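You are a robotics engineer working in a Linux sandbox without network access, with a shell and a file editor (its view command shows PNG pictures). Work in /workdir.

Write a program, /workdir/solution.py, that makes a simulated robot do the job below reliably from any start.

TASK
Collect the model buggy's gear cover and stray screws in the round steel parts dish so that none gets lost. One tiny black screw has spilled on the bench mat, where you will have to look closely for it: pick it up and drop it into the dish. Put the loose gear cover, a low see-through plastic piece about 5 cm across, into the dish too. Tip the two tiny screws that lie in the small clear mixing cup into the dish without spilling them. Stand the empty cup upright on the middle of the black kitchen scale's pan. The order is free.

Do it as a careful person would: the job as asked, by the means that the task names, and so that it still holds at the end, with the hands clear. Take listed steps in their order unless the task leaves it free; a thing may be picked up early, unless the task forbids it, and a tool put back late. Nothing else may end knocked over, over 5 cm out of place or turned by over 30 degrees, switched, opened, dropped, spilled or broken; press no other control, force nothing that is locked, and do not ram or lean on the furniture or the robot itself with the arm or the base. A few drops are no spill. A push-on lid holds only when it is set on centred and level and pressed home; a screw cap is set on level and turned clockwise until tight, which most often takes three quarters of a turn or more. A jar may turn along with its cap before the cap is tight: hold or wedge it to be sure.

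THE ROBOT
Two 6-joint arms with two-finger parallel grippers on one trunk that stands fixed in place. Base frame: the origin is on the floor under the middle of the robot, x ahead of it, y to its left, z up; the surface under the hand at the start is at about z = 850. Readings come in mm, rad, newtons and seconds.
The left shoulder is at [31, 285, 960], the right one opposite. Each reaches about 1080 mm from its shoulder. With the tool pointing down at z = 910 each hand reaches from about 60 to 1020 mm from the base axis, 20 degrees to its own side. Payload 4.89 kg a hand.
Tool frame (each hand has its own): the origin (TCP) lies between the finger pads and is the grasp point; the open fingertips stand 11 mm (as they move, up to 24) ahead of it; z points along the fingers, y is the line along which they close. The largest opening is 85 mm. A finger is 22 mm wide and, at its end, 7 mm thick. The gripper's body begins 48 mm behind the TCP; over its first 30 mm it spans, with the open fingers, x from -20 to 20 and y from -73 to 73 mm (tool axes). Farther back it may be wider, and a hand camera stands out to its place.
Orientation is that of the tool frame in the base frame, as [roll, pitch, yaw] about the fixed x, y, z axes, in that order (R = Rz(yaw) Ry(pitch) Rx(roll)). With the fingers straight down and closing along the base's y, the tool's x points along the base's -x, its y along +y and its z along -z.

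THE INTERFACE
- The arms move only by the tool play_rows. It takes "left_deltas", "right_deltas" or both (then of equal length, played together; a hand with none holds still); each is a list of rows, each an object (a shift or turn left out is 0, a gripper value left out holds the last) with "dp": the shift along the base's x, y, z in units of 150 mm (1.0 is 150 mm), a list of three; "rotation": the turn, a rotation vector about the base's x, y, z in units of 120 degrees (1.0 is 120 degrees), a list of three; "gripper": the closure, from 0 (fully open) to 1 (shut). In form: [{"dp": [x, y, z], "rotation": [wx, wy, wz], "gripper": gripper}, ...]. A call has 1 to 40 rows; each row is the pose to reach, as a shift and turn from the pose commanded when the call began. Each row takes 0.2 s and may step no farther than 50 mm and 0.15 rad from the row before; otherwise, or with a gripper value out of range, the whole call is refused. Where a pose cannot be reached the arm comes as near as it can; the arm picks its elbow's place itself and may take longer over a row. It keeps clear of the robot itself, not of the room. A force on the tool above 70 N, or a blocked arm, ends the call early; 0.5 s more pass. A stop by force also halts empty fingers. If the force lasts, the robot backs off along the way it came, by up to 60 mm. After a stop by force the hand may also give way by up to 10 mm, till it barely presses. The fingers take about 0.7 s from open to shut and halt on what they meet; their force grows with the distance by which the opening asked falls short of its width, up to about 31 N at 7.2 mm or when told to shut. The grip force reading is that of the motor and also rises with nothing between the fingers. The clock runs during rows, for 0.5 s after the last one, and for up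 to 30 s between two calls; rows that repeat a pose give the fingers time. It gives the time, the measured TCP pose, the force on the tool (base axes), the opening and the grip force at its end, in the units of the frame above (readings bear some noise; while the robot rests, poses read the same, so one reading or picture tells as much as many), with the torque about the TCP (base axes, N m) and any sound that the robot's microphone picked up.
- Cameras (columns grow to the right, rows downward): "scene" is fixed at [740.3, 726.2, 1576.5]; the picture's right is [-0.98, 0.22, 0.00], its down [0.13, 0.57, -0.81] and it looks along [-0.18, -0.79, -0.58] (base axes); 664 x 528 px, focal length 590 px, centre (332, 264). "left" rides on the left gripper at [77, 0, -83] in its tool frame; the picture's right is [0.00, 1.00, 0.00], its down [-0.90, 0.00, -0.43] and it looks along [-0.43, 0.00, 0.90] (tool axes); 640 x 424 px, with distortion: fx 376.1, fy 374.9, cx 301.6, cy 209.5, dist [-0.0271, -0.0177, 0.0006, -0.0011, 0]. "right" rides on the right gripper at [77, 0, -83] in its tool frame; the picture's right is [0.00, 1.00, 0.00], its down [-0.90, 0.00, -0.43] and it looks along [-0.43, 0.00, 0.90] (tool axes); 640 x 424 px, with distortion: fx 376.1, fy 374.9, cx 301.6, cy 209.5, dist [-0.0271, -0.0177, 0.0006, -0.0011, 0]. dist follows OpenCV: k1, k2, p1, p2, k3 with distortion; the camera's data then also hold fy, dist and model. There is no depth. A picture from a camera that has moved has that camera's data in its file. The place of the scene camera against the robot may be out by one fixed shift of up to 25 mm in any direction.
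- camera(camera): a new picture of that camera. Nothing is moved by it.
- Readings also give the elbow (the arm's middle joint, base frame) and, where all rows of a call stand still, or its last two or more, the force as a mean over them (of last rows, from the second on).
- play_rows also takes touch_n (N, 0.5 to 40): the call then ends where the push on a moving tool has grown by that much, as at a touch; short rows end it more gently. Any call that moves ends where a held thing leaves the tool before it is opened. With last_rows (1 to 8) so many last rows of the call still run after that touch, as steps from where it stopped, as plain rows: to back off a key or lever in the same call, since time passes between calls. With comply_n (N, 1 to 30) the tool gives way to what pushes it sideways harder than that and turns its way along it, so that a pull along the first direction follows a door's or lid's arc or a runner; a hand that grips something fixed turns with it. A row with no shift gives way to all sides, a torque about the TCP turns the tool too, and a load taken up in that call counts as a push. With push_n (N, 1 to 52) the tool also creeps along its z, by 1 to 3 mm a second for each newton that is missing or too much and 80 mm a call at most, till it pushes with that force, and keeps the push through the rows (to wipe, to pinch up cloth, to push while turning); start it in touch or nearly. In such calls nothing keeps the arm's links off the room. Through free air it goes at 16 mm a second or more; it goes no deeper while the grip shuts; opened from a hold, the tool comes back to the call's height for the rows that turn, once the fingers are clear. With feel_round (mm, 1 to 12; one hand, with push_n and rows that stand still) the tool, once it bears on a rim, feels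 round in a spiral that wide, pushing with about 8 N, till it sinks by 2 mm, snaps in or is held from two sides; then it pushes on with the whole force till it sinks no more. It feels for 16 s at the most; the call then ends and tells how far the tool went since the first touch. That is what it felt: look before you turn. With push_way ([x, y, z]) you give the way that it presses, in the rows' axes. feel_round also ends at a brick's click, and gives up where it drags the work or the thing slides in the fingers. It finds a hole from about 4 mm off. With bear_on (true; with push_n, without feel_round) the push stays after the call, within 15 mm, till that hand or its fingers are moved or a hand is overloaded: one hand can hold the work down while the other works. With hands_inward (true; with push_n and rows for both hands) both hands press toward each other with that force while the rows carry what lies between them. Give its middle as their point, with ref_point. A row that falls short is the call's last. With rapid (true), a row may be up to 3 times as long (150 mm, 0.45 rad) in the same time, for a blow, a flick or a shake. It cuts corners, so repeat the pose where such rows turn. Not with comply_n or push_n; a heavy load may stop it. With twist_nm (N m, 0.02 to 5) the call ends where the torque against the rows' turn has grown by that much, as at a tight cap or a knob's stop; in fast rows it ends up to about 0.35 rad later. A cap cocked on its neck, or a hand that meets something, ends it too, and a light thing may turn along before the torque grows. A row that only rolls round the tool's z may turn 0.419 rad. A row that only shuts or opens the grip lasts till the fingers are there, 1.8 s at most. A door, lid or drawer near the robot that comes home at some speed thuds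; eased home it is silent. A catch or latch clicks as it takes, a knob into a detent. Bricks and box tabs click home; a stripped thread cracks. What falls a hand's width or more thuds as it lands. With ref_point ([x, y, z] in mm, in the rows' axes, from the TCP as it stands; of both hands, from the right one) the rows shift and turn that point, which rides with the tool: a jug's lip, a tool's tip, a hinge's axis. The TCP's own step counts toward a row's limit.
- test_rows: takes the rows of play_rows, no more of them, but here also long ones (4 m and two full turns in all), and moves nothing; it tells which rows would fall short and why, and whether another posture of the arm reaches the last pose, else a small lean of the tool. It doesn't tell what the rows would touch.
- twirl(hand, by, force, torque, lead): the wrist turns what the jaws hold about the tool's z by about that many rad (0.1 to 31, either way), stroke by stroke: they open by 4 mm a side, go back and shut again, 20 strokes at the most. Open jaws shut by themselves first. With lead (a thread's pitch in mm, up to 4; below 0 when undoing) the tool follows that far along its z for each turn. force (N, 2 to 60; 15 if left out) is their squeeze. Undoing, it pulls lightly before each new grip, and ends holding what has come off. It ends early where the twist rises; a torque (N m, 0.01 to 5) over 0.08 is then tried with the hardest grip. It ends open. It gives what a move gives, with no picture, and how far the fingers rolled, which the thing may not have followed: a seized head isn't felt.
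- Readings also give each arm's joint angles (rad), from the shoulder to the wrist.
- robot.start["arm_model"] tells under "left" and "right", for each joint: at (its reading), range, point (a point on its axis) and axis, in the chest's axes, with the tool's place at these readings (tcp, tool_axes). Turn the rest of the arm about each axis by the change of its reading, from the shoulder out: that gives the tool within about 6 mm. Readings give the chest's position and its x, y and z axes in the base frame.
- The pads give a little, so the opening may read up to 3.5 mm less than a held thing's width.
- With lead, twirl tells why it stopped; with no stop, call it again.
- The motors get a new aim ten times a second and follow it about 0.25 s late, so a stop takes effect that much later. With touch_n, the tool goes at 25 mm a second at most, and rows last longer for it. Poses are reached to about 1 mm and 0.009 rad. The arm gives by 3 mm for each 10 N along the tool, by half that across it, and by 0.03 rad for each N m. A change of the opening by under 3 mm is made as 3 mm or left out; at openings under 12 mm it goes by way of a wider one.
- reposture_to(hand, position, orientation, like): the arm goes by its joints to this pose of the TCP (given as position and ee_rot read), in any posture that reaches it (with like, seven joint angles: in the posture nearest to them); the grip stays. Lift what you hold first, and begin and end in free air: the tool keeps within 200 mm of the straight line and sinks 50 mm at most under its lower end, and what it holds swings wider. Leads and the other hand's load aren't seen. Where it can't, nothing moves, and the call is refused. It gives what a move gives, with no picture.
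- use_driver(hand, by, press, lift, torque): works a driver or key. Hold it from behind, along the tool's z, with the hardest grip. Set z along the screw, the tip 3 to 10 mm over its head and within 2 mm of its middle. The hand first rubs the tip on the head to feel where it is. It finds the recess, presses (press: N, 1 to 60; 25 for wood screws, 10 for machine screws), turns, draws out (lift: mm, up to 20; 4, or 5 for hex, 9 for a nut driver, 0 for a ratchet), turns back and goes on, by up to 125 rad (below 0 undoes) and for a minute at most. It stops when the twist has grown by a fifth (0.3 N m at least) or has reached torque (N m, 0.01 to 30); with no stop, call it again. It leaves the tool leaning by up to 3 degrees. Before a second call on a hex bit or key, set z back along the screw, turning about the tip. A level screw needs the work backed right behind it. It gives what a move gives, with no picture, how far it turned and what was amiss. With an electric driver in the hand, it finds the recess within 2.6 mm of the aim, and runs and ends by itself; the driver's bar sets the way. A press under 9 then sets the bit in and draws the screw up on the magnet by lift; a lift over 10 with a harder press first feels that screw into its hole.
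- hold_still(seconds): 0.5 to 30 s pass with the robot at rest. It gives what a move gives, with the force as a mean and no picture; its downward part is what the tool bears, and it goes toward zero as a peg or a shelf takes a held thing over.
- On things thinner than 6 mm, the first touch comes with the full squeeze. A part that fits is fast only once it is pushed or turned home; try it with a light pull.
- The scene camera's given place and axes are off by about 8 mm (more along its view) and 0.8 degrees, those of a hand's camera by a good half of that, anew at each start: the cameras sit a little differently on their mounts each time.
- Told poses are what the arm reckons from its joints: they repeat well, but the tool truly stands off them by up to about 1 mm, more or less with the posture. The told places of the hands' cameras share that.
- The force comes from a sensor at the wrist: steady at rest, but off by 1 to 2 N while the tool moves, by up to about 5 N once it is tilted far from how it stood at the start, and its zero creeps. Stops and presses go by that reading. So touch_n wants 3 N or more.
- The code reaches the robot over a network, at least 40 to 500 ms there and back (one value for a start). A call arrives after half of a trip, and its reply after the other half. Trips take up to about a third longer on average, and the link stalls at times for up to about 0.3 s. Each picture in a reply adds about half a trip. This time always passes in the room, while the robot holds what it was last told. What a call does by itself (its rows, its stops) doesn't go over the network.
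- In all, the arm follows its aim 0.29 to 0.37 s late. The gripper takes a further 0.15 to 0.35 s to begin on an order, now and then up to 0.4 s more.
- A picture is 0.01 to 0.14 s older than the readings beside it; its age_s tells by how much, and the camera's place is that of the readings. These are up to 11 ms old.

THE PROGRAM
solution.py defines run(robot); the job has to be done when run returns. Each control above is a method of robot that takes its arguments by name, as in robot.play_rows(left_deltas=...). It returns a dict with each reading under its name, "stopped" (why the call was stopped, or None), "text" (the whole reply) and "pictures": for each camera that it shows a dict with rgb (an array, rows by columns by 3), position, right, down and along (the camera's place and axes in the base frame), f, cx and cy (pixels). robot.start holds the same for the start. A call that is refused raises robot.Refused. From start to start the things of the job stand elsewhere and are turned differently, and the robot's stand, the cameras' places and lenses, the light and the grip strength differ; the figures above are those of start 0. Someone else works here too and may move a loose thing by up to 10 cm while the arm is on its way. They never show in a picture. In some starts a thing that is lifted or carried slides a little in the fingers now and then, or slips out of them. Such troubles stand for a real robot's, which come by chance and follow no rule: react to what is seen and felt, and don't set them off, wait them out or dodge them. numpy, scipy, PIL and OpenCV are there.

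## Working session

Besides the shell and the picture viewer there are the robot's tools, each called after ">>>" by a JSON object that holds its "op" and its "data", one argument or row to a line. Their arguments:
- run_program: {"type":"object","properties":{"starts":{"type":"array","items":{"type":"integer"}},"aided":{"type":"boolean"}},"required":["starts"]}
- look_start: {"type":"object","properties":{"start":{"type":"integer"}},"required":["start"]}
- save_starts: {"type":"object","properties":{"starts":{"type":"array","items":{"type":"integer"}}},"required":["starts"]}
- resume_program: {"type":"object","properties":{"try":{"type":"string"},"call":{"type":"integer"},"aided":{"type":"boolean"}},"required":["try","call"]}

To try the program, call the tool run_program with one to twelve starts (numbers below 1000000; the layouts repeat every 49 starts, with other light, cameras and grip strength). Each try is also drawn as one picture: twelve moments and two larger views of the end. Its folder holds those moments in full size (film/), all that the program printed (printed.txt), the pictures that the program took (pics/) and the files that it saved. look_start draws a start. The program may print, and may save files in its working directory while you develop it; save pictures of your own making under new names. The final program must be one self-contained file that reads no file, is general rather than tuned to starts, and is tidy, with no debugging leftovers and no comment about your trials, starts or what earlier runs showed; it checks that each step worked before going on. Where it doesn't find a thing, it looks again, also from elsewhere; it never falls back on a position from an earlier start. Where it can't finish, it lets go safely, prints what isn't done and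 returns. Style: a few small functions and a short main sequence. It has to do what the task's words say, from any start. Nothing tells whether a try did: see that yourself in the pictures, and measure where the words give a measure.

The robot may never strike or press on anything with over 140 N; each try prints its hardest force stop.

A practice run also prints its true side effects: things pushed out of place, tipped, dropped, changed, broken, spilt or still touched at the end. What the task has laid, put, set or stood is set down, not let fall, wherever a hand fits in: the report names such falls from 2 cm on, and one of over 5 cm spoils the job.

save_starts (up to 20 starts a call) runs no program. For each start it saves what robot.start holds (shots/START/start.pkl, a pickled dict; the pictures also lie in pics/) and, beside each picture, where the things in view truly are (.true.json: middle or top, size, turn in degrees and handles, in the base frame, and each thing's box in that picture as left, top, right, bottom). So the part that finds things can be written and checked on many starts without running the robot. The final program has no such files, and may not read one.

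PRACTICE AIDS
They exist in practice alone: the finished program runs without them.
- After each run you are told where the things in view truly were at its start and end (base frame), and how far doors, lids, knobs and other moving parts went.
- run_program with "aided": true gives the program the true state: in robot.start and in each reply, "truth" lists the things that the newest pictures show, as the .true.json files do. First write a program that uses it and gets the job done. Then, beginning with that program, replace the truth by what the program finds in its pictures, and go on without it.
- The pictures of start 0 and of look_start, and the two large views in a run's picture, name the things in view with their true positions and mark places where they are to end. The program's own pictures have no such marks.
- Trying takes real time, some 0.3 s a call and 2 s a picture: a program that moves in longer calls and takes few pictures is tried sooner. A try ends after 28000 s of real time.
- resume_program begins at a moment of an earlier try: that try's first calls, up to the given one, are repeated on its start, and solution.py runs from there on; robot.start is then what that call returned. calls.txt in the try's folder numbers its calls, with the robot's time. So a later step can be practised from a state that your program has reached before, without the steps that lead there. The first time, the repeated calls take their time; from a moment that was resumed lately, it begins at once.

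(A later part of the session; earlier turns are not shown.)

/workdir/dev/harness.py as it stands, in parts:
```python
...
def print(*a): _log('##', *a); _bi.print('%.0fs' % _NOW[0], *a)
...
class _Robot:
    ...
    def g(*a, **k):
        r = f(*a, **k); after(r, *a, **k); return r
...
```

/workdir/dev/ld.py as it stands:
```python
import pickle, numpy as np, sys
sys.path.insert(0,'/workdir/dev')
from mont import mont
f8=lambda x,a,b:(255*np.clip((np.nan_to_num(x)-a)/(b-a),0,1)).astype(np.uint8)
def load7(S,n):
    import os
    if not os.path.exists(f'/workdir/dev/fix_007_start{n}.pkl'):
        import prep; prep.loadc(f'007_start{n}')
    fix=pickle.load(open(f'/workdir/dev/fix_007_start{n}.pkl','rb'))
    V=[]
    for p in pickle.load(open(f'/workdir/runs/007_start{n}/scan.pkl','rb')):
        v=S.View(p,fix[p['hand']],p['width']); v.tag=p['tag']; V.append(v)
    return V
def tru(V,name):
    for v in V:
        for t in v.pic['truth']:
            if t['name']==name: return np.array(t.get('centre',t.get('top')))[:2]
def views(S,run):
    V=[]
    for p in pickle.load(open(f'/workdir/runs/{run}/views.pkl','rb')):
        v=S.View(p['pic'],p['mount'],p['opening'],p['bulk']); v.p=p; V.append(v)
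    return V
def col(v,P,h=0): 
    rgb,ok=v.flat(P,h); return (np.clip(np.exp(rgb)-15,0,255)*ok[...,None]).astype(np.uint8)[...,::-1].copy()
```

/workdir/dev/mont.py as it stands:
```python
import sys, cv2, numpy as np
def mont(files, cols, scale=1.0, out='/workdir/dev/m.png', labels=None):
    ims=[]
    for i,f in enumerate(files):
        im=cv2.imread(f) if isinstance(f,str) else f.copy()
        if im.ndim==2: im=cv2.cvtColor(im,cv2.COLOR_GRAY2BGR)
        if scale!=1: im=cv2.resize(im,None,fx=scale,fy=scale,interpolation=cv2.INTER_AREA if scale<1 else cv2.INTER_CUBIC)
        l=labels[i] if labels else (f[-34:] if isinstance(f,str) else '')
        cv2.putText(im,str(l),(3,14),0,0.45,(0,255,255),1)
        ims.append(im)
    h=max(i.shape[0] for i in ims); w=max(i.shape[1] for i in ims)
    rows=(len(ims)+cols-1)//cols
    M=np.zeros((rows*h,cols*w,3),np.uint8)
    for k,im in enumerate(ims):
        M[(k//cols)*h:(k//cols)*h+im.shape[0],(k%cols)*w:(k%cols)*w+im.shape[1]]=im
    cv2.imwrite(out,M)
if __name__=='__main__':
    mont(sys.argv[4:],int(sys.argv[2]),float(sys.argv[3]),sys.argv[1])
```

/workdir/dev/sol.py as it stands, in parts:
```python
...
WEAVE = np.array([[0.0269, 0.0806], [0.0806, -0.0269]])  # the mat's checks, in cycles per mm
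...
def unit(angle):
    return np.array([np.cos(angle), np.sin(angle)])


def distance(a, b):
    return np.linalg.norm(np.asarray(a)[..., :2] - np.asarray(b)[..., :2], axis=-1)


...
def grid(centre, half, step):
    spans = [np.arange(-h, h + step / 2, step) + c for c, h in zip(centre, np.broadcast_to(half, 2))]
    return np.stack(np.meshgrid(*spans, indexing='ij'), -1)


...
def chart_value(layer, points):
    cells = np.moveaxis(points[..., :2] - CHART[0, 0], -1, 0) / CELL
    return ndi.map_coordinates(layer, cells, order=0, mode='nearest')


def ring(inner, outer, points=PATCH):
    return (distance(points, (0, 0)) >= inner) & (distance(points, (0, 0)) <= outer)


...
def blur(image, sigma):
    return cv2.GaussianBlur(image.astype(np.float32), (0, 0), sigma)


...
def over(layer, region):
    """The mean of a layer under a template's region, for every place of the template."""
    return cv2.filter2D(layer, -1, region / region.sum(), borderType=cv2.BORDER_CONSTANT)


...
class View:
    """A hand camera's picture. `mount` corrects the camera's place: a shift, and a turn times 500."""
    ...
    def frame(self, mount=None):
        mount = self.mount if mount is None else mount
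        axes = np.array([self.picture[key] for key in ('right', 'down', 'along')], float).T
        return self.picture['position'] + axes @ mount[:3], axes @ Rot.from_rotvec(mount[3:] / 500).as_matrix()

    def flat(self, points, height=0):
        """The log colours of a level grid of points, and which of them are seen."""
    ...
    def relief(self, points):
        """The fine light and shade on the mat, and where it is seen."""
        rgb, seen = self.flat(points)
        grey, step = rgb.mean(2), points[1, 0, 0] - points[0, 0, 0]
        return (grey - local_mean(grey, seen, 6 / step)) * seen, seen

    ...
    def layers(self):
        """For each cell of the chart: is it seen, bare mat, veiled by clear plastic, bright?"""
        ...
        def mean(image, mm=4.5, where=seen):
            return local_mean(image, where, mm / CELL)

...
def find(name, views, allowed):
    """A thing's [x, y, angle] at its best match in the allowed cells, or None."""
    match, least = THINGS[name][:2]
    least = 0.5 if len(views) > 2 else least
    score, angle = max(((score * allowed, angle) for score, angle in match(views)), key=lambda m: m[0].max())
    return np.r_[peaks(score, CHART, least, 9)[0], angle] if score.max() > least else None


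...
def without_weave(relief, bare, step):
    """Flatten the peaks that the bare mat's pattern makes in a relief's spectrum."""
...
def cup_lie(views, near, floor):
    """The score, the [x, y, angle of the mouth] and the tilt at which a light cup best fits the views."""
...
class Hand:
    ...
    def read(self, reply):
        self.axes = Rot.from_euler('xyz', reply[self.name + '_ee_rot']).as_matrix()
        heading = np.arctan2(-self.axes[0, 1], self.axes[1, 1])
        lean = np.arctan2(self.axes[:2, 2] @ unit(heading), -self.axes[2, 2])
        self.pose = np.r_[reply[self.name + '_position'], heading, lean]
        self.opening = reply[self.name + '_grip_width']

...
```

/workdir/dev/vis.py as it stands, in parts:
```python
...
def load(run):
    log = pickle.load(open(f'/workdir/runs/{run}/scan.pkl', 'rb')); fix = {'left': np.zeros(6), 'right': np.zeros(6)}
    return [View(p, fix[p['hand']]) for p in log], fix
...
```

```bash
cd /workdir; grep -vE "mount|detour" runs/017_start51/log.txt | sed -n 1,48p | cut -c1-170; echo; grep -E "cover" runs/017_start57/log.txt | cut -c1-170;  grep -E "STOP|grip 25" runs/017_start57/log.txt | cut -c1-170
```

```text
  65.4 p24 find dish 24 [460. -42.   0.] score 0.85 err [-1. -1.]
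  65.4 p24 find scale 24 [488. 240.   0.] score 0.88 err [-2.  0.]
  65.4 p24 find cup 24 [554.  84.   0.] score 0.76 err [-1.  0.]
  65.4 p24 find cover 24 [982.   36.   -0.3] score 0.64 err [-2.  2.]
  65.4 p24 specks 24 0.7 [822.   4.] [ 673. -104.] [ 449. -321.] [2.5 2.1 1.6] err [-1. -1.]
 107.7 p25 specks 1 2.9 [822.    4.5] [3.4 1.4 1.2] err [-1.  -0.5]
 111.2 p26 specks 1 2.9 [822.5   4.5] [4.  1.8 1.3] err [-0.5 -0.5]
 111.2 p26 grip pose screw left [822.   4. 875. -39.   0.] turn -10 [1, 1, 1, -5]
 116.7 p26 grip 18 18.5
 120.7 p26 touch [822.   4. 869. -39.   0.] [823.   4. 875. -39.  -0.]
 124.0 p26 grip 0 5.3
 132.5 p27 find dish 1 [464. -42.   0.] score 0.64 err [ 3. -1.]
 139.9 p27 grip 21.3 20.7
 156.5 p28 find dish 1 [460. -44.   0.] score 0.64 err [-1. -3.]
 156.5 p28 floor 64 [ 25. -23.] ['0.28', '0.05', '0.03']
 164.4 p30 find scale 2 [490. 238.   0.] score 0.96 err [ 0. -2.]
 171.0 p31 find cup 1 [554.  82.   0.] score 0.91 err [-1. -2.]
 171.0 p31 grip pose cup right [552.  83. 889. -15.  50.] turn -60 [9, 9, 9, 1]
 182.4 p31 grip 37 44.5
 191.4 p32 find dish 1 [466. -46.   0.] score 0.39 err [ 5. -5.]
 206.5 p32 grip pose cup right [507. 236. 907.  56.  50.] turn 0 [17, 17, 17, 17]
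 216.2 p32 touch [507. 236. 891.  56.  50.] [507. 236. 906.  56.  50.]
 229.2 p34 find scale 2 [490. 238.   0.] score 0.96 err [ 0. -2.]
 239.0 p36 cup lie floor 18 0.12 [549.  245.7   4.5] 84 err [119.  -23.3] true {'tilt': 0, 'yaw': 113.0}
 239.0 p36 ## empty_cup: the cup is not where it was left
 301.5 p60 find dish 24 [460. -42.   0.] score 0.85 err [-1. -1.]
 301.5 p60 find scale 24 [490. 240.   0.] score 0.88 err [0. 0.]
 301.5 p60 find cup 24 [ 324. -592.    0.] score 0.59 err [-106. -861.]
 301.5 p60 find cover 24 [982.   36.   -0.3] score 0.64 err [-2.  2.]
 317.9 p61 short [ 501.  258. 1134.   57.    3.] [ 500.  257. 1132.   57.    3.]
 319.1 p62 find scale 2 [490. 240.   0.] score 0.96 err [0. 0.]
 329.9 p63 find cup 1 None score 0.51 err None
 340.4 p66 find cup 3 None score 0.40 err None
 340.4 p66 ## empty_cup: the cup is not where it was looked for
 399.4 p90 find dish 24 [460. -42.   0.] score 0.84 err [-1. -1.]
 399.4 p90 find scale 24 [488. 240.   0.] score 0.89 err [-2.  0.]
 399.4 p90 find cup 24 [ 326. -592.    0.] score 0.59 err [-104. -861.]
 399.4 p90 find cover 24 [982.   36.   -0.3] score 0.64 err [-2.  2.]
 421.8 p92 find scale 2 [490. 240.   0.] score 0.96 err [0. 0.]
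 432.8 p93 find cup 1 None score 0.51 err None
 443.4 p96 find cup 3 None score 0.42 err None
 443.4 p96 ## empty_cup: the cup is not where it was looked for
 500.1 p120 find dish 24 [460. -42.   0.] score 0.85 err [-1. -1.]
 500.1 p120 find scale 24 [488. 240.   0.] score 0.88 err [-2.  0.]
 500.1 p120 find cup 24 [ 326. -592.    0.] score 0.59 err [-104. -861.]
 500.1 p120 find cover 24 [982.   36.   -0.3] score 0.64 err [-2.  2.]
 519.6 p122 find scale 2 [490. 240.   0.] score 0.96 err [0. 0.]
 530.6 p123 find cup 1 None score 0.51 err None

  63.1 p24 find cover 24 [1002.   22.   -1.] score 0.68 err [0. 0.]
 233.2 p38 find cover 1 [1006.    16.     0.3] score 0.78 err [ 4. -6.]
 233.2 p38 grip pose cover right [ 646. -196.  888.    1.    0.] turn -20 [-20, -20, -20, -20]
 233.2 p38 grip pose cover right [1001.   12.  877.   35.   37.] turn 10 [7, 7, 7, 7]
 245.2 p38 ## collect_cover: the cover slipped out of the fingers
 254.0 p39 find cover 1 [1016.    24.     0.3] score 0.68 err [-5. -7.]
 254.0 p39 grip pose cover right [ 646. -196.  888.    1.    0.] turn -20 [-20, -20, -20, -20]
 254.0 p39 ## collect_cover: the cover is out of reach
 273.1 p40 find cover 1 [1018.   24.    0.] score 0.82 err [-3. -7.]
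 273.1 p40 grip pose cover left [ 646. -196.  888.   -6.    0.] turn 40 [-20, -20, -20, -20]
 273.1 p40 grip pose cover left [1012.   26.  877.  -22.   34.] turn 0 [7, 2, -10, -22]
 291.9 p41 grip pose cover left [ 635. -180.  891.  -46.   35.] turn 0 [-20, -20, -20, -20]
 320.2 p42 cover in dish True
 243.1 p38 grip 25 34.0
 245.2 p38 STOP stopped in row 5 (right hand): the held thing left the tool; the commanded pose is now the measured one [259.4, 539.7, 1199.7] [1000.2, 11.8, 882.6]
 283.0 p40 grip 25 49.1
```

```bash
cd /workdir; for s in 66 52; do echo == $s; grep -E "screw|specks|grip 0|touch|STOP|floor 64" runs/017_start$s/log.txt | cut -c1-170 | head -30; done; grep floor runs/017_start67/log.txt
```

```text
== 66
  61.0 p24 specks 24 0.7 [872.   4.] [ 724. -105.] [471. 428.] [2.8 1.7 1.7] err None
 103.2 p25 specks 1 2.9 [873.    4.5] [4.1 1.4 1.3] err [ 0.  -0.5]
 106.6 p26 specks 1 2.9 [873.5   4. ] [4.3 1.7 1.3] err [ 0.5 -1. ]
 106.6 p26 grip pose screw left [878.   2. 876. -27.   6.] turn 0 [1, 1, 1, -5]
 115.7 p26 touch [878.   2. 870. -27.   6.] [878.   2. 875. -27.   6.]
 118.1 p26 STOP stopped in row 3 (left hand): the held thing left the tool; the commanded pose is now the measured one [877.8, 1.4, 874.4] [260.1, -540.2, 1199.9]
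 118.1 p26 ## collect_screw: stopped in row 3 (left hand): the held thing left the tool; the commanded pose is now the measured one
 126.8 p27 specks 1 1.25 [1.6 1.4 1.3] err None
 126.8 p27 ## collect_screw: the spilled screw was not found
 185.3 p51 specks 24 diff [883.  23.] [875.   4.] [843.  43.] [2.3 2.2 1.7] err [1. 0.]
 218.9 p52 specks 1 1.25 [884.5  23.5] [2.1 1.7 1.6] err [2.5 0.5]
 222.0 p53 specks 1 1.25 [883.  22.] [2.2 2.  1.7] err [ 1. -1.]
 222.0 p53 grip pose screw left [888.  23. 876.  14.   7.] turn 40 [1, 1, 1, -10]
 230.5 p53 touch [888.  23. 870.  14.   7.] [888.  23. 875.  15.   7.]
 233.6 p53 grip 0 4.8
 265.2 p55 floor 64 [ 25.5 -10.5] ['0.32', '0.05', '0.03']
 321.3 p59 touch [557. 236. 891.  53.  50.] [557. 237. 907.  53.  50.]
 347.8 p64 floor 64 [27. -5.] [ 26. -11.] [11.5 -7. ] ['0.38', '0.31', '0.26']
 391.2 p66 touch [553. -86. 875. -46.  23.] [553. -86. 891. -46.  23.]
== 52
  64.0 p24 specks 24 0.7 [922.   4.] [892.  43.] [ 773. -105.] [2.4 2.2 1.9] err None
 106.7 p25 specks 1 2.9 [923.   4.] [3.7 1.4 1.3] err [ 0. -1.]
 110.2 p26 specks 1 2.9 [922.5   3. ] [3.7 1.9 1.4] err [-0.5 -2. ]
 110.2 p26 grip pose screw left [925.   2. 877. -26.  15.] turn 0 [1, 1, 1, -6]
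 119.8 p26 touch [925.   2. 871. -26.  15.] [925.   2. 876. -26.  15.]
 123.3 p26 grip 0 1.5
 123.3 p26 ## collect_screw: the fingers have no sound hold of the screw
 131.4 p27 specks 1 1.25 [924.    2.5] [3.6 1.3 1.3] err [ 0.  -1.5]
 134.9 p28 specks 1 1.25 [924.5   2. ] [3.4 1.8 1.4] err [ 0.5 -2. ]
 134.9 p28 grip pose screw left [927.   2. 877.  -6.  16.] turn 20 [1, 1, 1, -5]
 143.7 p28 touch [927.   2. 871.  -6.  16.] [926.   2. 876.  -6.  16.]
 147.1 p28 grip 0 1.1
 147.1 p28 ## collect_screw: the fingers have no sound hold of the screw
 158.2 p29 specks 1 1.25 [927.   2.] [2.9 1.4 1.3] err [ 1. -1.]
 161.7 p30 specks 1 1.25 [926.    1.5] [2.7 1.9 1.4] err [ 0.  -1.5]
 161.7 p30 grip pose screw left [928.   1. 877. -16.  16.] turn 10 [1, 1, 1, -5]
 170.0 p30 touch [928.   1. 871. -16.  16.] [929.   1. 876. -16.  16.]
 173.3 p30 grip 0 0.0
 173.3 p30 ## collect_screw: the fingers have no sound hold of the screw
 183.8 p31 specks 1 1.25 [928.   3.] [3.7 1.4 1.3] err [ 2. -1.]
 187.2 p32 specks 1 1.25 [927.   2.] [3.2 1.8 1.3] err [ 1. -2.]
 187.2 p32 grip pose screw left [929.   1. 877. -16.  16.] turn 10 [1, 1, -5, -5]
 195.8 p32 touch [929.   1. 871. -16.  16.] [929.   2. 876. -16.  16.]
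 199.1 p32 grip 0 5.1
 232.1 p34 floor 64 [ 19.5 -17.5] ['0.28', '0.03', '0.03']
 293.5 p38 touch [605. 236. 891.  50.  50.] [605. 236. 897.  50.  50.]
 322.2 p43 floor 64 [ 19.  -17.5] [ 5.  -6.5] [-19.  -34.5] ['0.26', '0.23', '0.20']
 363.4 p45 touch [ 572. -184.  873.  -50.    0.] [ 572. -184.  892.  -50.    0.]
 138.4 p28 floor 64 [33.5  6. ] ['0.34', '0.03', '0.01']
 223.6 p36 cup lie floor 18 0.62 [560.2 187.5   0. ] 0 err [ 1.2 -0.5] true {'tilt': 0, 'yaw': 52.0}
 223.6 p36 floor 16 ['0.00', '0.00', '0.00']
 230.2 p37 floor 64 [34.  6.] [ 3.5 -2.5] [ 17.5 -36. ] ['0.30', '0.28', '0.19']
```

```bash
cd /workdir/dev; cat > t26.py <<'E'
import sol as S, numpy as np, cv2
from ld import *
np.set_printoptions(precision=1,suppress=True,linewidth=200)
V=views(S,'017_start51')
for i in range(28,38):
    t=[t for t in V[i].p['truth'] if t['name']=='mixing cup']
    print(i+1,V[i].p['hand'],np.r_[V[i].p['pose'][:3],np.degrees(V[i].p['pose'][3:])],t and (t[0]['centre'],t[0]['yaw'],t[0]['tilt']))
mont([V[i].picture['rgb'][...,::-1].copy()[...,::-1] for i in (32,33,34,35)],2,0.9,labels=['33','34','35','36'])
E
python3 t26.py; awk '{print}' ../runs/017_start51/calls.txt | awk '$0 ~ /(2[01][0-9]|22[0-9])\.[0-9] s/' | cut -c1-150 | head -20
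```

```text
29 right [ 448.9  179.9 1135.    57.     0.1] ([555.0, 84.0, 878.0], 45.0, 0)
30 right [ 500.   258.  1133.5   57.1    3.3] ([555.0, 84.0, 878.0], 45.0, 0)
31 right [574.6 104.7 956.3  45.7  -0.2] ([555.0, 84.0, 878.0], 45.0, 0)
32 right [497.5 -62.2 988.6 -25.3   0.1] ([493.0, -60.0, 981.0], 45.0, 50)
33 right [ 450.6  177.9 1135.2   56.9   -0.1] ([510.0, 238.0, 896.0], 112.0, 0)
34 right [ 501.3  255.  1134.1   56.9    3.6] ([510.0, 238.0, 896.0], 112.0, 0)
35 right [527.7 250.6 979.5  32.6  -0.4] ([430.0, 269.0, 896.0], 113.0, 0)
36 right [511.8 259.7 980.6  78.5  -0.1] ([430.0, 269.0, 896.0], 113.0, 0)
37 left [ 400.   389.4 1129.7   -0.2   -0.1] ([430.0, 269.0, 896.0], 113.0, 0)
38 left [ 560.4  390.8 1129.9   17.1   -0.1] ([430.0, 269.0, 896.0], 113.0, 0)
101 201.7 s play_rows
102 206.5 s play_rows
103 211.1 s play_rows
104 212.3 s play_rows
105 216.2 s play_rows
106 218.2 s play_rows
107 220.1 s play_rows
108 222.1 s play_rows
109 224.8 s play_rows
110 225.9 s play_rows
111 226.1 s camera
112 228.0 s play_rows
113 229.2 s play_rows
114 229.3 s camera
749 1203.9 s play_rows
750 1205.3 s play_rows
751 1205.4 s camera
752 1208.7 s play_rows
753 1211.2 s play_rows
754 1214.6 s play_rows
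```

View /workdir/dev/m.png

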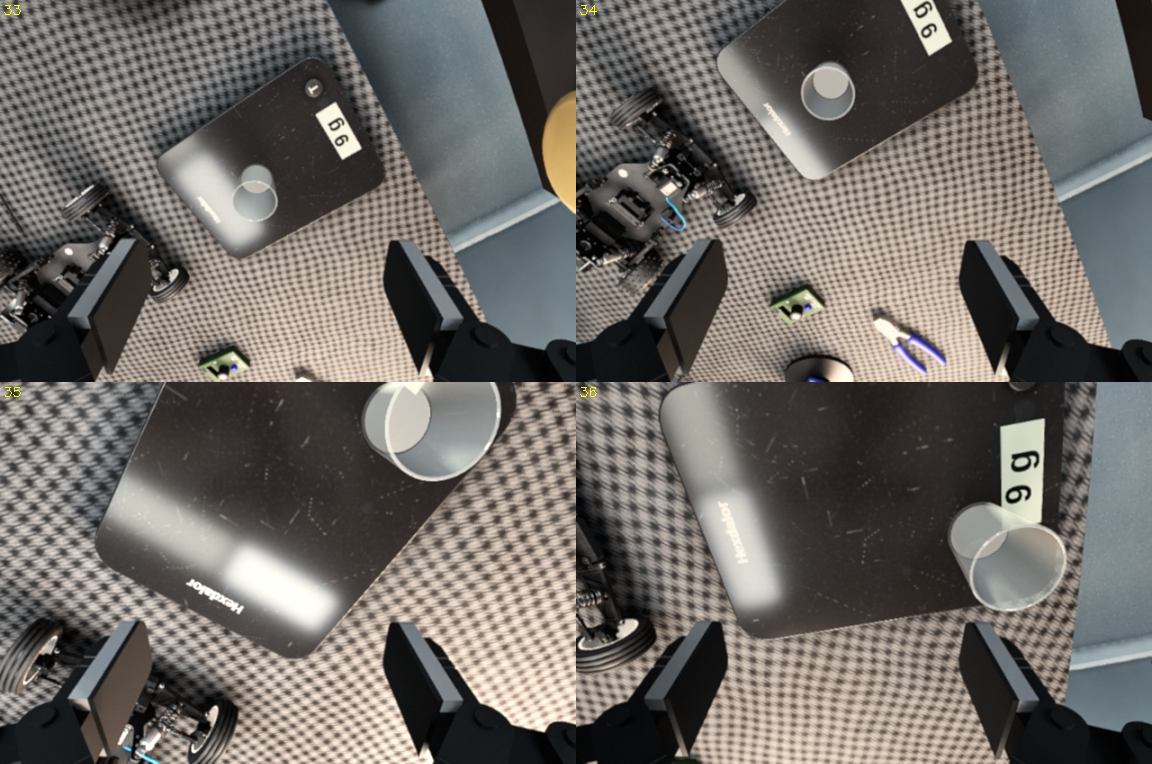

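```bash
cd /workdir/dev; cat > t27.py <<'E'
import sol as S, numpy as np, cv2, re, time, glob, os
from ld import *
np.set_printoptions(precision=1,suppress=True,linewidth=200)
def tiles(sc): return [sc[:2]+a*S.unit(sc[2])+b*S.unit(sc[2]+np.pi/2) for a in (-70,0,70) for b in (-40,40)]
for run in ('017_start51','017_start57','017_start66','017_start52','015_start49','015_start53'):
    V=views(S,run); L=open(f'/workdir/runs/{run}/log.txt').read()
    ms=list(re.finditer(r'p(\d+) find scale 2 \[\s*(\S+)\s+(\S+)\s+(\S+)\s*\]',L))[:3]
    for m in ms:
        i=int(m.group(1)); sc=np.array([float(m.group(k)) for k in (2,3,4)]); vs=V[i-2:i]
        t=[t for t in vs[-1].p['truth'] if t['name']=='mixing cup']; t0=time.time()
        F=sorted((S.cup_lie(vs,p,18) for p in tiles(sc)),key=lambda f:-f[0])
        print(run,i,'true',t and np.array(t[0]['centre'])-[*sc[:2],850],' | '.join('%.2f %s %d'%(f[0],(f[1][:2]-sc[:2]).round(),np.degrees(f[2])) for f in F[:5]),'%.1fs'%(time.time()-t0))
E
python3 t27.py
```

```text
017_start51 30 true [  65. -154.   28.] 0.32 [-101.   -1.] 84 | 0.31 [-102.   -1.] 84 | 0.15 [11. 93.] 84 | 0.14 [ 65. -52.] 84 | 0.12 [118.  34.] 84 5.7s
017_start51 34 true [20.  0. 46.] 0.42 [22.  5.] 0 | 0.40 [22. -3.] 0 | 0.33 [-101.   -1.] 84 | 0.33 [-101.   -1.] 84 | 0.25 [25. 15.] 84 6.0s
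017_start51 62 true [-60.  29.  46.] 0.64 [-59.  29.] 0 | 0.28 [-101.  -15.] 84 | 0.23 [-54.  41.] 84 | 0.14 [68. 93.] 84 | 0.13 [ 66. -54.] 84 5.7s
017_start57 30 true [ 101. -155.   28.] 0.25 [-76.  -4.] 84 | 0.22 [-102.   -2.] 84 | 0.18 [ 2. 94.] 84 | 0.15 [ 65. -53.] 84 | 0.13 [123.  51.] 84 6.1s
017_start57 34 true [20.  3. 46.] 0.31 [23.  8.] 0 | 0.29 [23.  0.] 0 | 0.23 [-76.  -4.] 84 | 0.23 [37.  6.] 84 | 0.22 [-102.   -2.] 84 6.0s
017_start66 57 true [  15. -164.   28.] 0.33 [-102.   -2.] 84 | 0.33 [-102.   -2.] 84 | 0.18 [ 1. 93.] 84 | 0.15 [ 65. -52.] 84 | 0.15 [77. 41.] 84 5.8s
017_start66 61 true [19.  0. 46.] 0.35 [-102.   -2.] 84 | 0.34 [-102.   -1.] 84 | 0.34 [21.  3.] 0 | 0.31 [21. -5.] 0 | 0.25 [35.  2.] 84 5.7s
017_start52 36 true [ 104. -206.   28.] 0.30 [-76.  -6.] 84 | 0.30 [-101.    0.] 84 | 0.18 [ 65. -52.] 84 | 0.17 [ 49. -63.] 84 | 0.17 [ 4. 94.] 84 5.1s
017_start52 40 true [17.  3. 46.] 0.31 [-78.  -6.] 84 | 0.27 [-102.    0.] 84 | 0.22 [18.  7.] 0 | 0.21 [19.  9.] 180 | 0.20 [33.  5.] 84 5.7s
015_start49 30 true [ -78. -138.   28.] 0.31 [-76.  -3.] 84 | 0.28 [-101.   -2.] 84 | 0.13 [ 71. -59.] 180 | 0.13 [ 3. 93.] 84 | 0.12 [120.  54.] 84 6.2s
015_start49 34 true [17.  1. 46.] 0.45 [18.  7.] 0 | 0.45 [18. -1.] 0 | 0.30 [-78.  -3.] 84 | 0.27 [-104.   -2.] 84 | 0.22 [23. 15.] 84 5.2s
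015_start53 30 true [  10. -185.   28.] 0.29 [-77.  -3.] 84 | 0.26 [-102.   -2.] 84 | 0.17 [ 1. 94.] 84 | 0.15 [ 68. -60.] 180 | 0.12 [ 49. -53.] 84 5.8s
015_start53 34 true [19.  1. 46.] 0.39 [21.  6.] 0 | 0.36 [21. -2.] 0 | 0.29 [-77.  -3.] 84 | 0.26 [-102.   -2.] 84 | 0.24 [24. 16.] 84 5.6s
```

```bash
cd /workdir/dev; cat > t28.py <<'E'
import sol as S, numpy as np, cv2, glob, re, os, pickle
from ld import *
D=[]
for d in sorted(glob.glob('/workdir/runs/01*')):
    if not os.path.exists(d+'/views.pkl'): continue
    idx=[int(m.group(1))-1 for m in re.finditer(r'p(\d+) find cover 1 ',open(d+'/log.txt').read())][:12]
    if '016' in d: idx=list(range(25,78,4))
    try: V=views(S,os.path.basename(d))
    except Exception as e: continue
    for i in idx:
        v=V[i]; t=[t for t in (v.p['truth'] or []) if t['name']=='clear gear cover']
        if not t or t[0]['centre'][2]>862 or S.distance(t[0]['centre'],v.frame()[0])>190: continue
        D.append((os.path.basename(d),i,v.p,t[0]))
pickle.dump(D,open('coverviews.pkl','wb')); print(len(D))
# mean picture in the cover's own frame, near-vertical views
acc=[]
for run,i,p,t in D:
    if '016' not in run: continue
    v=S.View(p['pic'],p['mount'],p['opening'],p['bulk']); a=np.radians(t['yaw']+47)
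    G=S.grid((0,0),40,0.2); P=np.array(t['centre'][:2])+G[...,:1]*S.unit(a)+G[...,1:]*S.unit(a+np.pi/2)
    class Q(np.ndarray): pass
    row=[]
    for h in (1,11):
        eye,axes=v.frame(); L=v.picture; X=(np.dstack([P,np.full(P.shape[:2],850+h)])-eye)@axes
        uv=cv2.projectPoints(X.reshape(-1,3),np.zeros(3),np.zeros(3),np.array([[L['f'],0,L['cx']],[0,L['fy'],L['cy']],[0,0,1]]),np.array(L['dist'],float))[0].reshape(*P.shape).astype(np.float32)
        row.append(cv2.remap(L['rgb'],uv[...,0],uv[...,1],cv2.INTER_LINEAR).astype(float))
    acc.append(row)
M=np.mean(acc,0); ims=[]
for m in M:
    im=f8(m,m.min(),m.max()).copy()
    for k in range(0,401,50): im[k,::4]=(255,0,0); im[::4,k]=(255,0,0)
    ims.append(im[::-1,::-1].copy())
mont(ims,2,1.3,labels=['z=1, grid 10mm, axis up','z=11'])
E
python3 t28.py
```

```text
45
```

View /workdir/dev/m.png

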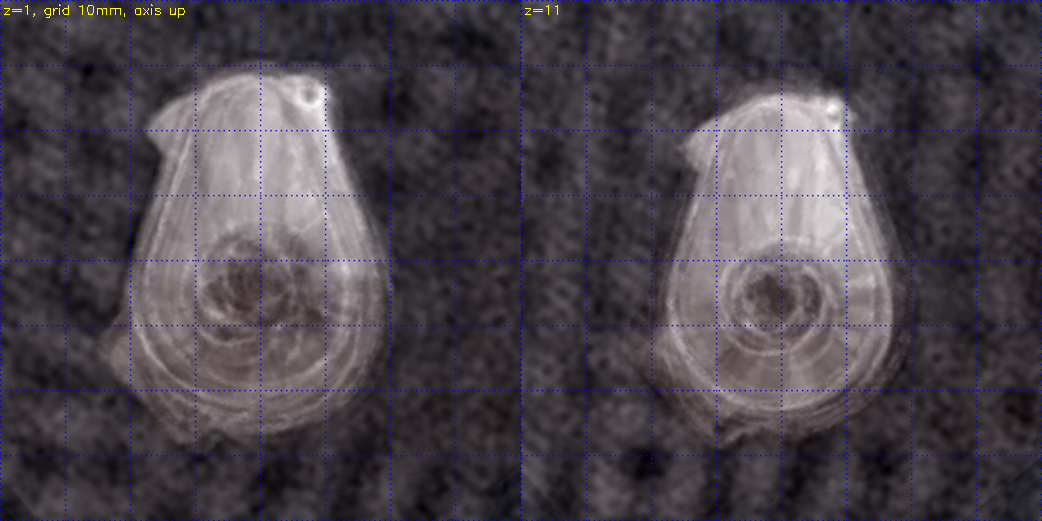

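```bash
cd /workdir/dev; cat > t29.py <<'E'
import sol as S, numpy as np, cv2, pickle
from scipy import ndimage as ndi
from ld import *
D=pickle.load(open('coverviews.pkl','rb'))
BODY=np.array([[x+r*np.cos(t),r*np.sin(t),z] for x,r,z in ((-5.5,19.5,0),(-5.5,17.5,11),(16,12,0),(16,9.5,11)) for t in np.arange(0,6.3,.2)])
def shade(body,eye,step):
    s=eye[:2]+(body[:,:2]-eye[:2])*eye[2]/(eye[2]-body[:,2:]); n=int(56/step)
    hull=cv2.convexHull(np.round(8*(s[:,::-1]/step+n)).astype(np.int32))
    return cv2.fillConvexPoly(np.zeros((2*n+1,)*2,np.uint8),hull,1,shift=3)>0
def fit(v,near,F,step,P,wi,wo):
    best=[]
    for a in np.radians(range(0,360,10)):
        m=shade(S.Rot.from_euler('z',a).apply(BODY),v.frame()[0]-[*near,850],step)
        inn=m&~ndi.binary_erosion(m,iterations=int(wi/step)); out=~m&ndi.binary_dilation(m,iterations=int(wo/step))
        sc=(S.over(F,inn)-S.over(F,out))*(S.distance(P,near)<16); best.append((sc.max(),P.reshape(-1,2)[sc.argmax()],a))
    return max(best,key=lambda b:b[0])
R={}
for run,i,p,t in D:
    v=S.View(p['pic'],p['mount'],p['opening'],p['bulk']); c=np.array(t['centre'][:2]); ax=np.radians(t['yaw']+47)
    o=S.find('cover',[v],S.distance(S.CHART,c)<40)
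    if o is None: print('none',run,i); continue
    P=S.grid(o[:2],70,1); rgb,seen=v.flat(P); g=rgb.mean(2).astype(np.float32)
    feats={}
    feats['open9']=cv2.erode(S.blur(g,1),S.ring(0,4,S.grid((0,0),4,1)).astype(np.uint8))
    disc=S.ring(0,6,S.grid((0,0),6,1)).astype(np.uint8)
    feats['opening']=cv2.morphologyEx(S.blur(g,1),cv2.MORPH_OPEN,disc)
    rel=v.relief(P)[0]; bare=S.chart_value(v.layers[...,1],P)>0
    rest=S.without_weave(rel,bare,1); weave=rel-rest
    # local weave model, carried in from the surroundings
    w=S.ring(36,70,P-o[:2])&seen
    ks=[S.WEAVE[0],S.WEAVE[1],S.WEAVE[0]+S.WEAVE[1],S.WEAVE[0]-S.WEAVE[1]]
    A=np.stack([f(2*np.pi*P@k) for k in ks for f in (np.cos,np.sin)]+[np.ones(P.shape[:2]),P[...,0]-o[0],P[...,1]-o[1]],-1)
    model=A@np.linalg.lstsq(A[w],g[w],rcond=None)[0]
    feats['resid']=np.minimum(np.abs(S.blur(g-model,1)),.3).astype(np.float32)
    feats['grey']=g
    feats['g-m']=(g-model).astype(np.float32)
    eye=v.frame()[0]; u=c-eye[:2]; u/=np.linalg.norm(u); n=np.array([-u[1],u[0]])
    def rec(k,pos,a): R.setdefault(k,[]).append([(pos-c)@u,(pos-c)@n,(np.degrees(a-ax)+90)%180-90,abs((np.degrees(a-ax)+180)%360-180)>90])
    rec('oval',o[:2],o[2])
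    for k,F in feats.items():
        for wi,wo in ((6,6),(12,8)): 
            b=fit(v,o[:2],F,1,P,wi,wo); rec(f'{k}{wi}',b[1],b[2])
    l=v.layers.astype(np.float32); F=S.chart_value(l[...,2]-2*l[...,1],P); b=fit(v,o[:2],F,1,P,12,8); rec('layers',b[1],b[2])
for k,r in R.items():
    r=np.array(r); print('%-10s'%k,'mean',r[:,:3].mean(0).round(1),'sd',r[:,:3].std(0).round(1),'max',np.abs(r[:,:3]).max(0).round(),'flips',int(r[:,3].sum()),len(r))
E
time python3 t29.py
```

```text
oval       mean [ 0.2  0.1 -4.4] sd [ 4.   2.6 24.8] max [12.  8. 90.] flips 28 45
open96     mean [-2.1  0.6 -1. ] sd [2.2 2.4 9.7] max [ 7.  5. 35.] flips 4 45
open912    mean [-1.1  0.7  0.3] sd [2.5 1.9 8. ] max [ 7.  4. 25.] flips 1 45
opening6   mean [ 1.7 -0.2 -8.2] sd [ 4.4  3.3 33. ] max [ 9.  8. 88.] flips 14 45
opening12  mean [ 3.2  0.2 -7.5] sd [ 4.2  3.3 32.6] max [13.  7. 80.] flips 15 45
resid6     mean [-0.6 -0.8 -5.3] sd [ 4.9  3.9 31.6] max [19. 14. 88.] flips 11 45
resid12    mean [ 1.5  0.1 -2.4] sd [ 4.4  3.4 30.2] max [12.  7. 88.] flips 15 45
grey6      mean [-1.7  0.2  1.4] sd [ 3.5  2.3 14.8] max [10.  8. 59.] flips 4 45
grey12     mean [-0.1  0.5 -1.5] sd [ 4.3  1.7 14.7] max [12.  6. 59.] flips 4 45
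g-m6       mean [-1.2  0.6 -3.5] sd [ 3.2  1.8 12.6] max [ 8.  6. 62.] flips 4 45
g-m12      mean [-0.8  0.8 -2.8] sd [ 3.3  1.6 14.7] max [ 9.  6. 62.] flips 6 45
layers     mean [ -0.3  -0.9 -11.3] sd [ 5.9  4.2 38.2] max [14. 12. 80.] flips 13 45
real	2m30.303s
user	2m30.662s
sys	0m1.267s
```

```bash
cd /workdir/dev; cat > t30.py <<'E'
import sol as S, numpy as np, cv2, pickle, os
from scipy import ndimage as ndi
D=pickle.load(open('coverviews.pkl','rb'))
def body(d): return np.array([[x+(r-d)*np.cos(t),(r-d)*np.sin(t),z] for x,r,z in ((-5.5,19.5,0),(-5.5,17.5,11),(16,12,0),(16,9.5,11)) for t in np.arange(0,6.3,.2)])
def shade(body,eye,step):
    s=eye[:2]+(body[:,:2]-eye[:2])*eye[2]/(eye[2]-body[:,2:]); n=int(56/step)
    hull=cv2.convexHull(np.round(8*(s[:,::-1]/step+n)).astype(np.int32))
    return cv2.fillConvexPoly(np.zeros((2*n+1,)*2,np.uint8),hull,1,shift=3)>0
if not os.path.exists('cv2.pkl'):
    C=[]
    for run,i,p,t in D:
        v=S.View(p['pic'],p['mount'],p['opening'],p['bulk']); c=np.array(t['centre'][:2]); ax=np.radians(t['yaw']+47)
        o=S.find('cover',[v],S.distance(S.CHART,c)<40); P=S.grid(o[:2],70,1); rgb,seen=v.flat(P)
        C.append((run,i,c,ax,o,P,rgb.mean(2).astype(np.float32),v.frame()[0]))
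    pickle.dump(C,open('cv2.pkl','wb'))
C=pickle.load(open('cv2.pkl','rb')); R={}
disc=lambda r:S.ring(0,r,S.grid((0,0),r,1)).astype(np.uint8)
for run,i,c,ax,o,P,g,eye in C:
    u=c-eye[:2]; u/=np.linalg.norm(u); n=np.array([-u[1],u[0]]); near=S.distance(P,o)<16
    F={f'e{r}':cv2.erode(S.blur(g,1),disc(r)) for r in (2,3,4,5)}
    for r in (3,4): F[f'c{r}']=np.minimum(F[f'e{r}'],np.median(g))
    F['cg']=np.minimum(g,np.median(g)+0.1)
    for d in (0,2):
        M=[(a,shade(S.Rot.from_euler('z',a).apply(body(d)),eye-[*o[:2],850],1)) for a in np.radians(range(0,360,10))]
        for wi,wo in ((12,8),(30,12)):
            K=[]
            for a,m in M:
                inn=m&~ndi.binary_erosion(m,iterations=wi); out=~m&ndi.binary_dilation(m,iterations=wo); K.append((a,(inn/inn.sum()-out/out.sum()).astype(np.float32)))
            for k,f in F.items():
                b=max(((np.where(near,cv2.filter2D(f,-1,q),-9),a) for a,q in K),key=lambda b:b[0].max()); pos=P.reshape(-1,2)[b[0].argmax()]; a=b[1]
                R.setdefault(f'{k} d{d} {wi}',[]).append([(pos-c)@u,(pos-c)@n,(np.degrees(a-ax)+90)%180-90,abs((np.degrees(a-ax)+180)%360-180)>90])
for k,r in sorted(R.items()):
    r=np.array(r); print('%-10s'%k,'mean',r[:,:3].mean(0).round(1),'sd',r[:,:3].std(0).round(1),'max',np.abs(r[:,:3]).max(0).round(),'flips',int(r[:,3].sum()))
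pickle.dump(R,open('R.pkl','wb'))
E
time python3 t30.py
```

```text
c3 d0 12   mean [-1.   0.2 -2.2] sd [ 3.6  2.1 15.5] max [ 9.  5. 59.] flips 3
c3 d0 30   mean [-1.   0.6 -0.4] sd [2.2 1.3 7.5] max [ 6.  3. 23.] flips 0
c3 d2 12   mean [ 1.3 -0.1 -8.8] sd [ 5.7  4.5 38.4] max [13. 13. 88.] flips 14
c3 d2 30   mean [ 0.6  0.1 -6.4] sd [ 5.   3.3 29. ] max [12.  9. 88.] flips 8
c4 d0 12   mean [-1.3  0.6 -1.7] sd [ 2.5  1.9 10.3] max [ 7.  6. 43.] flips 1
c4 d0 30   mean [-0.8  0.7 -1.5] sd [2.2 1.5 8.4] max [ 6.  4. 33.] flips 1
c4 d2 12   mean [ 0.8  0.3 -7.9] sd [ 5.1  3.4 36.4] max [13.  8. 88.] flips 13
c4 d2 30   mean [ 0.4  0.1 -6.2] sd [ 4.3  2.7 23.2] max [12.  8. 67.] flips 5
cg d0 12   mean [-0.9 -0.3 -1.9] sd [ 5.3  3.3 24.2] max [12. 11. 68.] flips 8
cg d0 30   mean [-0.7  0.4  0.3] sd [ 3.4  2.  14.5] max [12. 11. 58.] flips 1
cg d2 12   mean [ 3.1 -0.2 -1.9] sd [ 7.   5.1 43.3] max [15. 13. 82.] flips 18
cg d2 30   mean [ 1.9  0.  -7. ] sd [ 6.3  4.  36.9] max [15. 11. 82.] flips 16
e2 d0 12   mean [-0.6  0.4 -0.2] sd [ 3.5  2.1 14.5] max [ 8.  5. 59.] flips 3
e2 d0 30   mean [-0.6  0.7  0.3] sd [2.1 1.3 6.3] max [ 5.  6. 15.] flips 1
e2 d2 12   mean [ 3.7  0.5 -7.5] sd [ 4.4  3.6 34.8] max [14.  9. 77.] flips 21
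e2 d2 30   mean [ 2.8  0.5 -6.6] sd [ 4.2  2.6 28.1] max [11.  7. 67.] flips 13
e3 d0 12   mean [-0.9  0.5  0.7] sd [ 2.9  2.1 12.5] max [ 7.  4. 59.] flips 1
e3 d0 30   mean [-0.6  0.6 -0.4] sd [2.2 1.3 6.5] max [ 5.  3. 16.] flips 1
e3 d2 12   mean [ 2.5  0.2 -5.7] sd [ 4.4  3.3 34.6] max [13.  8. 77.] flips 18
e3 d2 30   mean [ 1.9  0.5 -3. ] sd [ 3.9  2.6 25.9] max [12.  7. 67.] flips 10
e4 d0 12   mean [-1.1  0.7  0.3] sd [2.5 1.9 8. ] max [ 7.  4. 25.] flips 1
e4 d0 30   mean [-0.7  0.7 -0.8] sd [2.3 1.4 7.1] max [ 6.  4. 16.] flips 2
e4 d2 12   mean [ 1.4  0.2 -9. ] sd [ 4.2  2.9 32.4] max [11.  7. 78.] flips 10
e4 d2 30   mean [ 0.9  0.4 -6.4] sd [ 3.8  2.3 22.2] max [12.  6. 67.] flips 5
e5 d0 12   mean [-1.2  0.9 -0.6] sd [2.  1.9 7.7] max [ 6.  6. 17.] flips 1
e5 d0 30   mean [-0.7  0.7 -1.5] sd [2.1 1.5 7.1] max [ 6.  5. 17.] flips 2
e5 d2 12   mean [ 0.1  0.4 -3.7] sd [ 3.5  2.4 19.7] max [10.  5. 67.] flips 3
e5 d2 30   mean [-0.   0.5 -1.3] sd [ 3.   1.7 13.2] max [12.  5. 67.] flips 3
real	1m50.050s
user	1m49.552s
sys	0m0.869s
```

```bash
cd /workdir/dev; sed -e 's/for d in (0,2):/for d in (0,-1,-2):/' -e 's/((12,8),(30,12))/((30,12),)/' -e 's/for r in (2,3,4,5)}/for r in (2,3,4)}/' -e "s/F\['cg'\].*/F['sq']=ndi.minimum_filter(S.blur(g,1),5); F['raw']=g/" -e 's/((-5.5,19.5,0),(-5.5,17.5,11),(16,12,0),(16,9.5,11))/((-5.5,19,0),(-5.5,19,11),(16,11,0),(16,11,11))/' t30.py > t31.py; python3 t31.py
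```

```text
c3 d-1 30  mean [-2.6  0.8  1.2] sd [ 3.   1.7 12.6] max [16.  5. 65.] flips 4
c3 d-2 30  mean [-2.6  1.   1.2] sd [ 3.1  1.7 15.4] max [16.  6. 65.] flips 4
c3 d0 30   mean [-2.3  0.6 -0.2] sd [2.5 1.3 7.5] max [ 9.  4. 16.] flips 0
c4 d-1 30  mean [-2.5  0.9  1. ] sd [ 2.9  1.6 13.4] max [16.  5. 65.] flips 4
c4 d-2 30  mean [-2.6  1.   1.2] sd [ 3.1  1.7 15.1] max [16.  5. 55.] flips 4
c4 d0 30   mean [-2.3  0.7 -0.8] sd [2.3 1.4 7.9] max [ 8.  4. 21.] flips 1
e2 d-1 30  mean [-2.1  0.6  0.1] sd [2.3 1.4 7.9] max [ 8.  4. 17.] flips 1
e2 d-2 30  mean [-2.1  0.8 -0.4] sd [ 2.5  1.6 10.8] max [ 8.  6. 33.] flips 3
e2 d0 30   mean [-2.1  0.7  0.3] sd [2.3 1.2 5.9] max [ 8.  4. 15.] flips 0
e3 d-1 30  mean [-2.3  0.7  0.1] sd [2.2 1.6 7.7] max [ 8.  5. 17.] flips 1
e3 d-2 30  mean [-2.2  0.8 -0.4] sd [ 2.2  1.6 11.5] max [ 7.  6. 23.] flips 4
e3 d0 30   mean [-2.1  0.7 -0.2] sd [2.3 1.3 7.2] max [ 8.  4. 16.] flips 0
e4 d-1 30  mean [-2.2  0.8  0.1] sd [2.1 1.5 9.4] max [ 8.  5. 26.] flips 3
e4 d-2 30  mean [-2.6  1.   1. ] sd [ 3.   1.7 14.2] max [16.  5. 55.] flips 4
e4 d0 30   mean [-2.1  0.8 -1. ] sd [2.2 1.4 8.5] max [ 8.  4. 26.] flips 2
raw d-1 30 mean [-2.1  0.8 -0.6] sd [2.7 1.3 7.6] max [10.  4. 19.] flips 0
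raw d-2 30 mean [-2.   0.8 -0.6] sd [2.9 1.6 9.3] max [10.  4. 20.] flips 1
raw d0 30  mean [-2.2  0.6 -0.8] sd [2.5 1.  6.2] max [10.  4. 19.] flips 1
sq d-1 30  mean [-2.2  0.7  0.3] sd [2.3 1.6 8. ] max [ 8.  5. 17.] flips 1
sq d-2 30  mean [-2.2  0.8 -0.6] sd [ 2.3  1.7 11. ] max [ 6.  5. 23.] flips 4
sq d0 30   mean [-2.1  0.6 -0.4] sd [2.3 1.2 6.7] max [ 8.  3. 16.] flips 1
```

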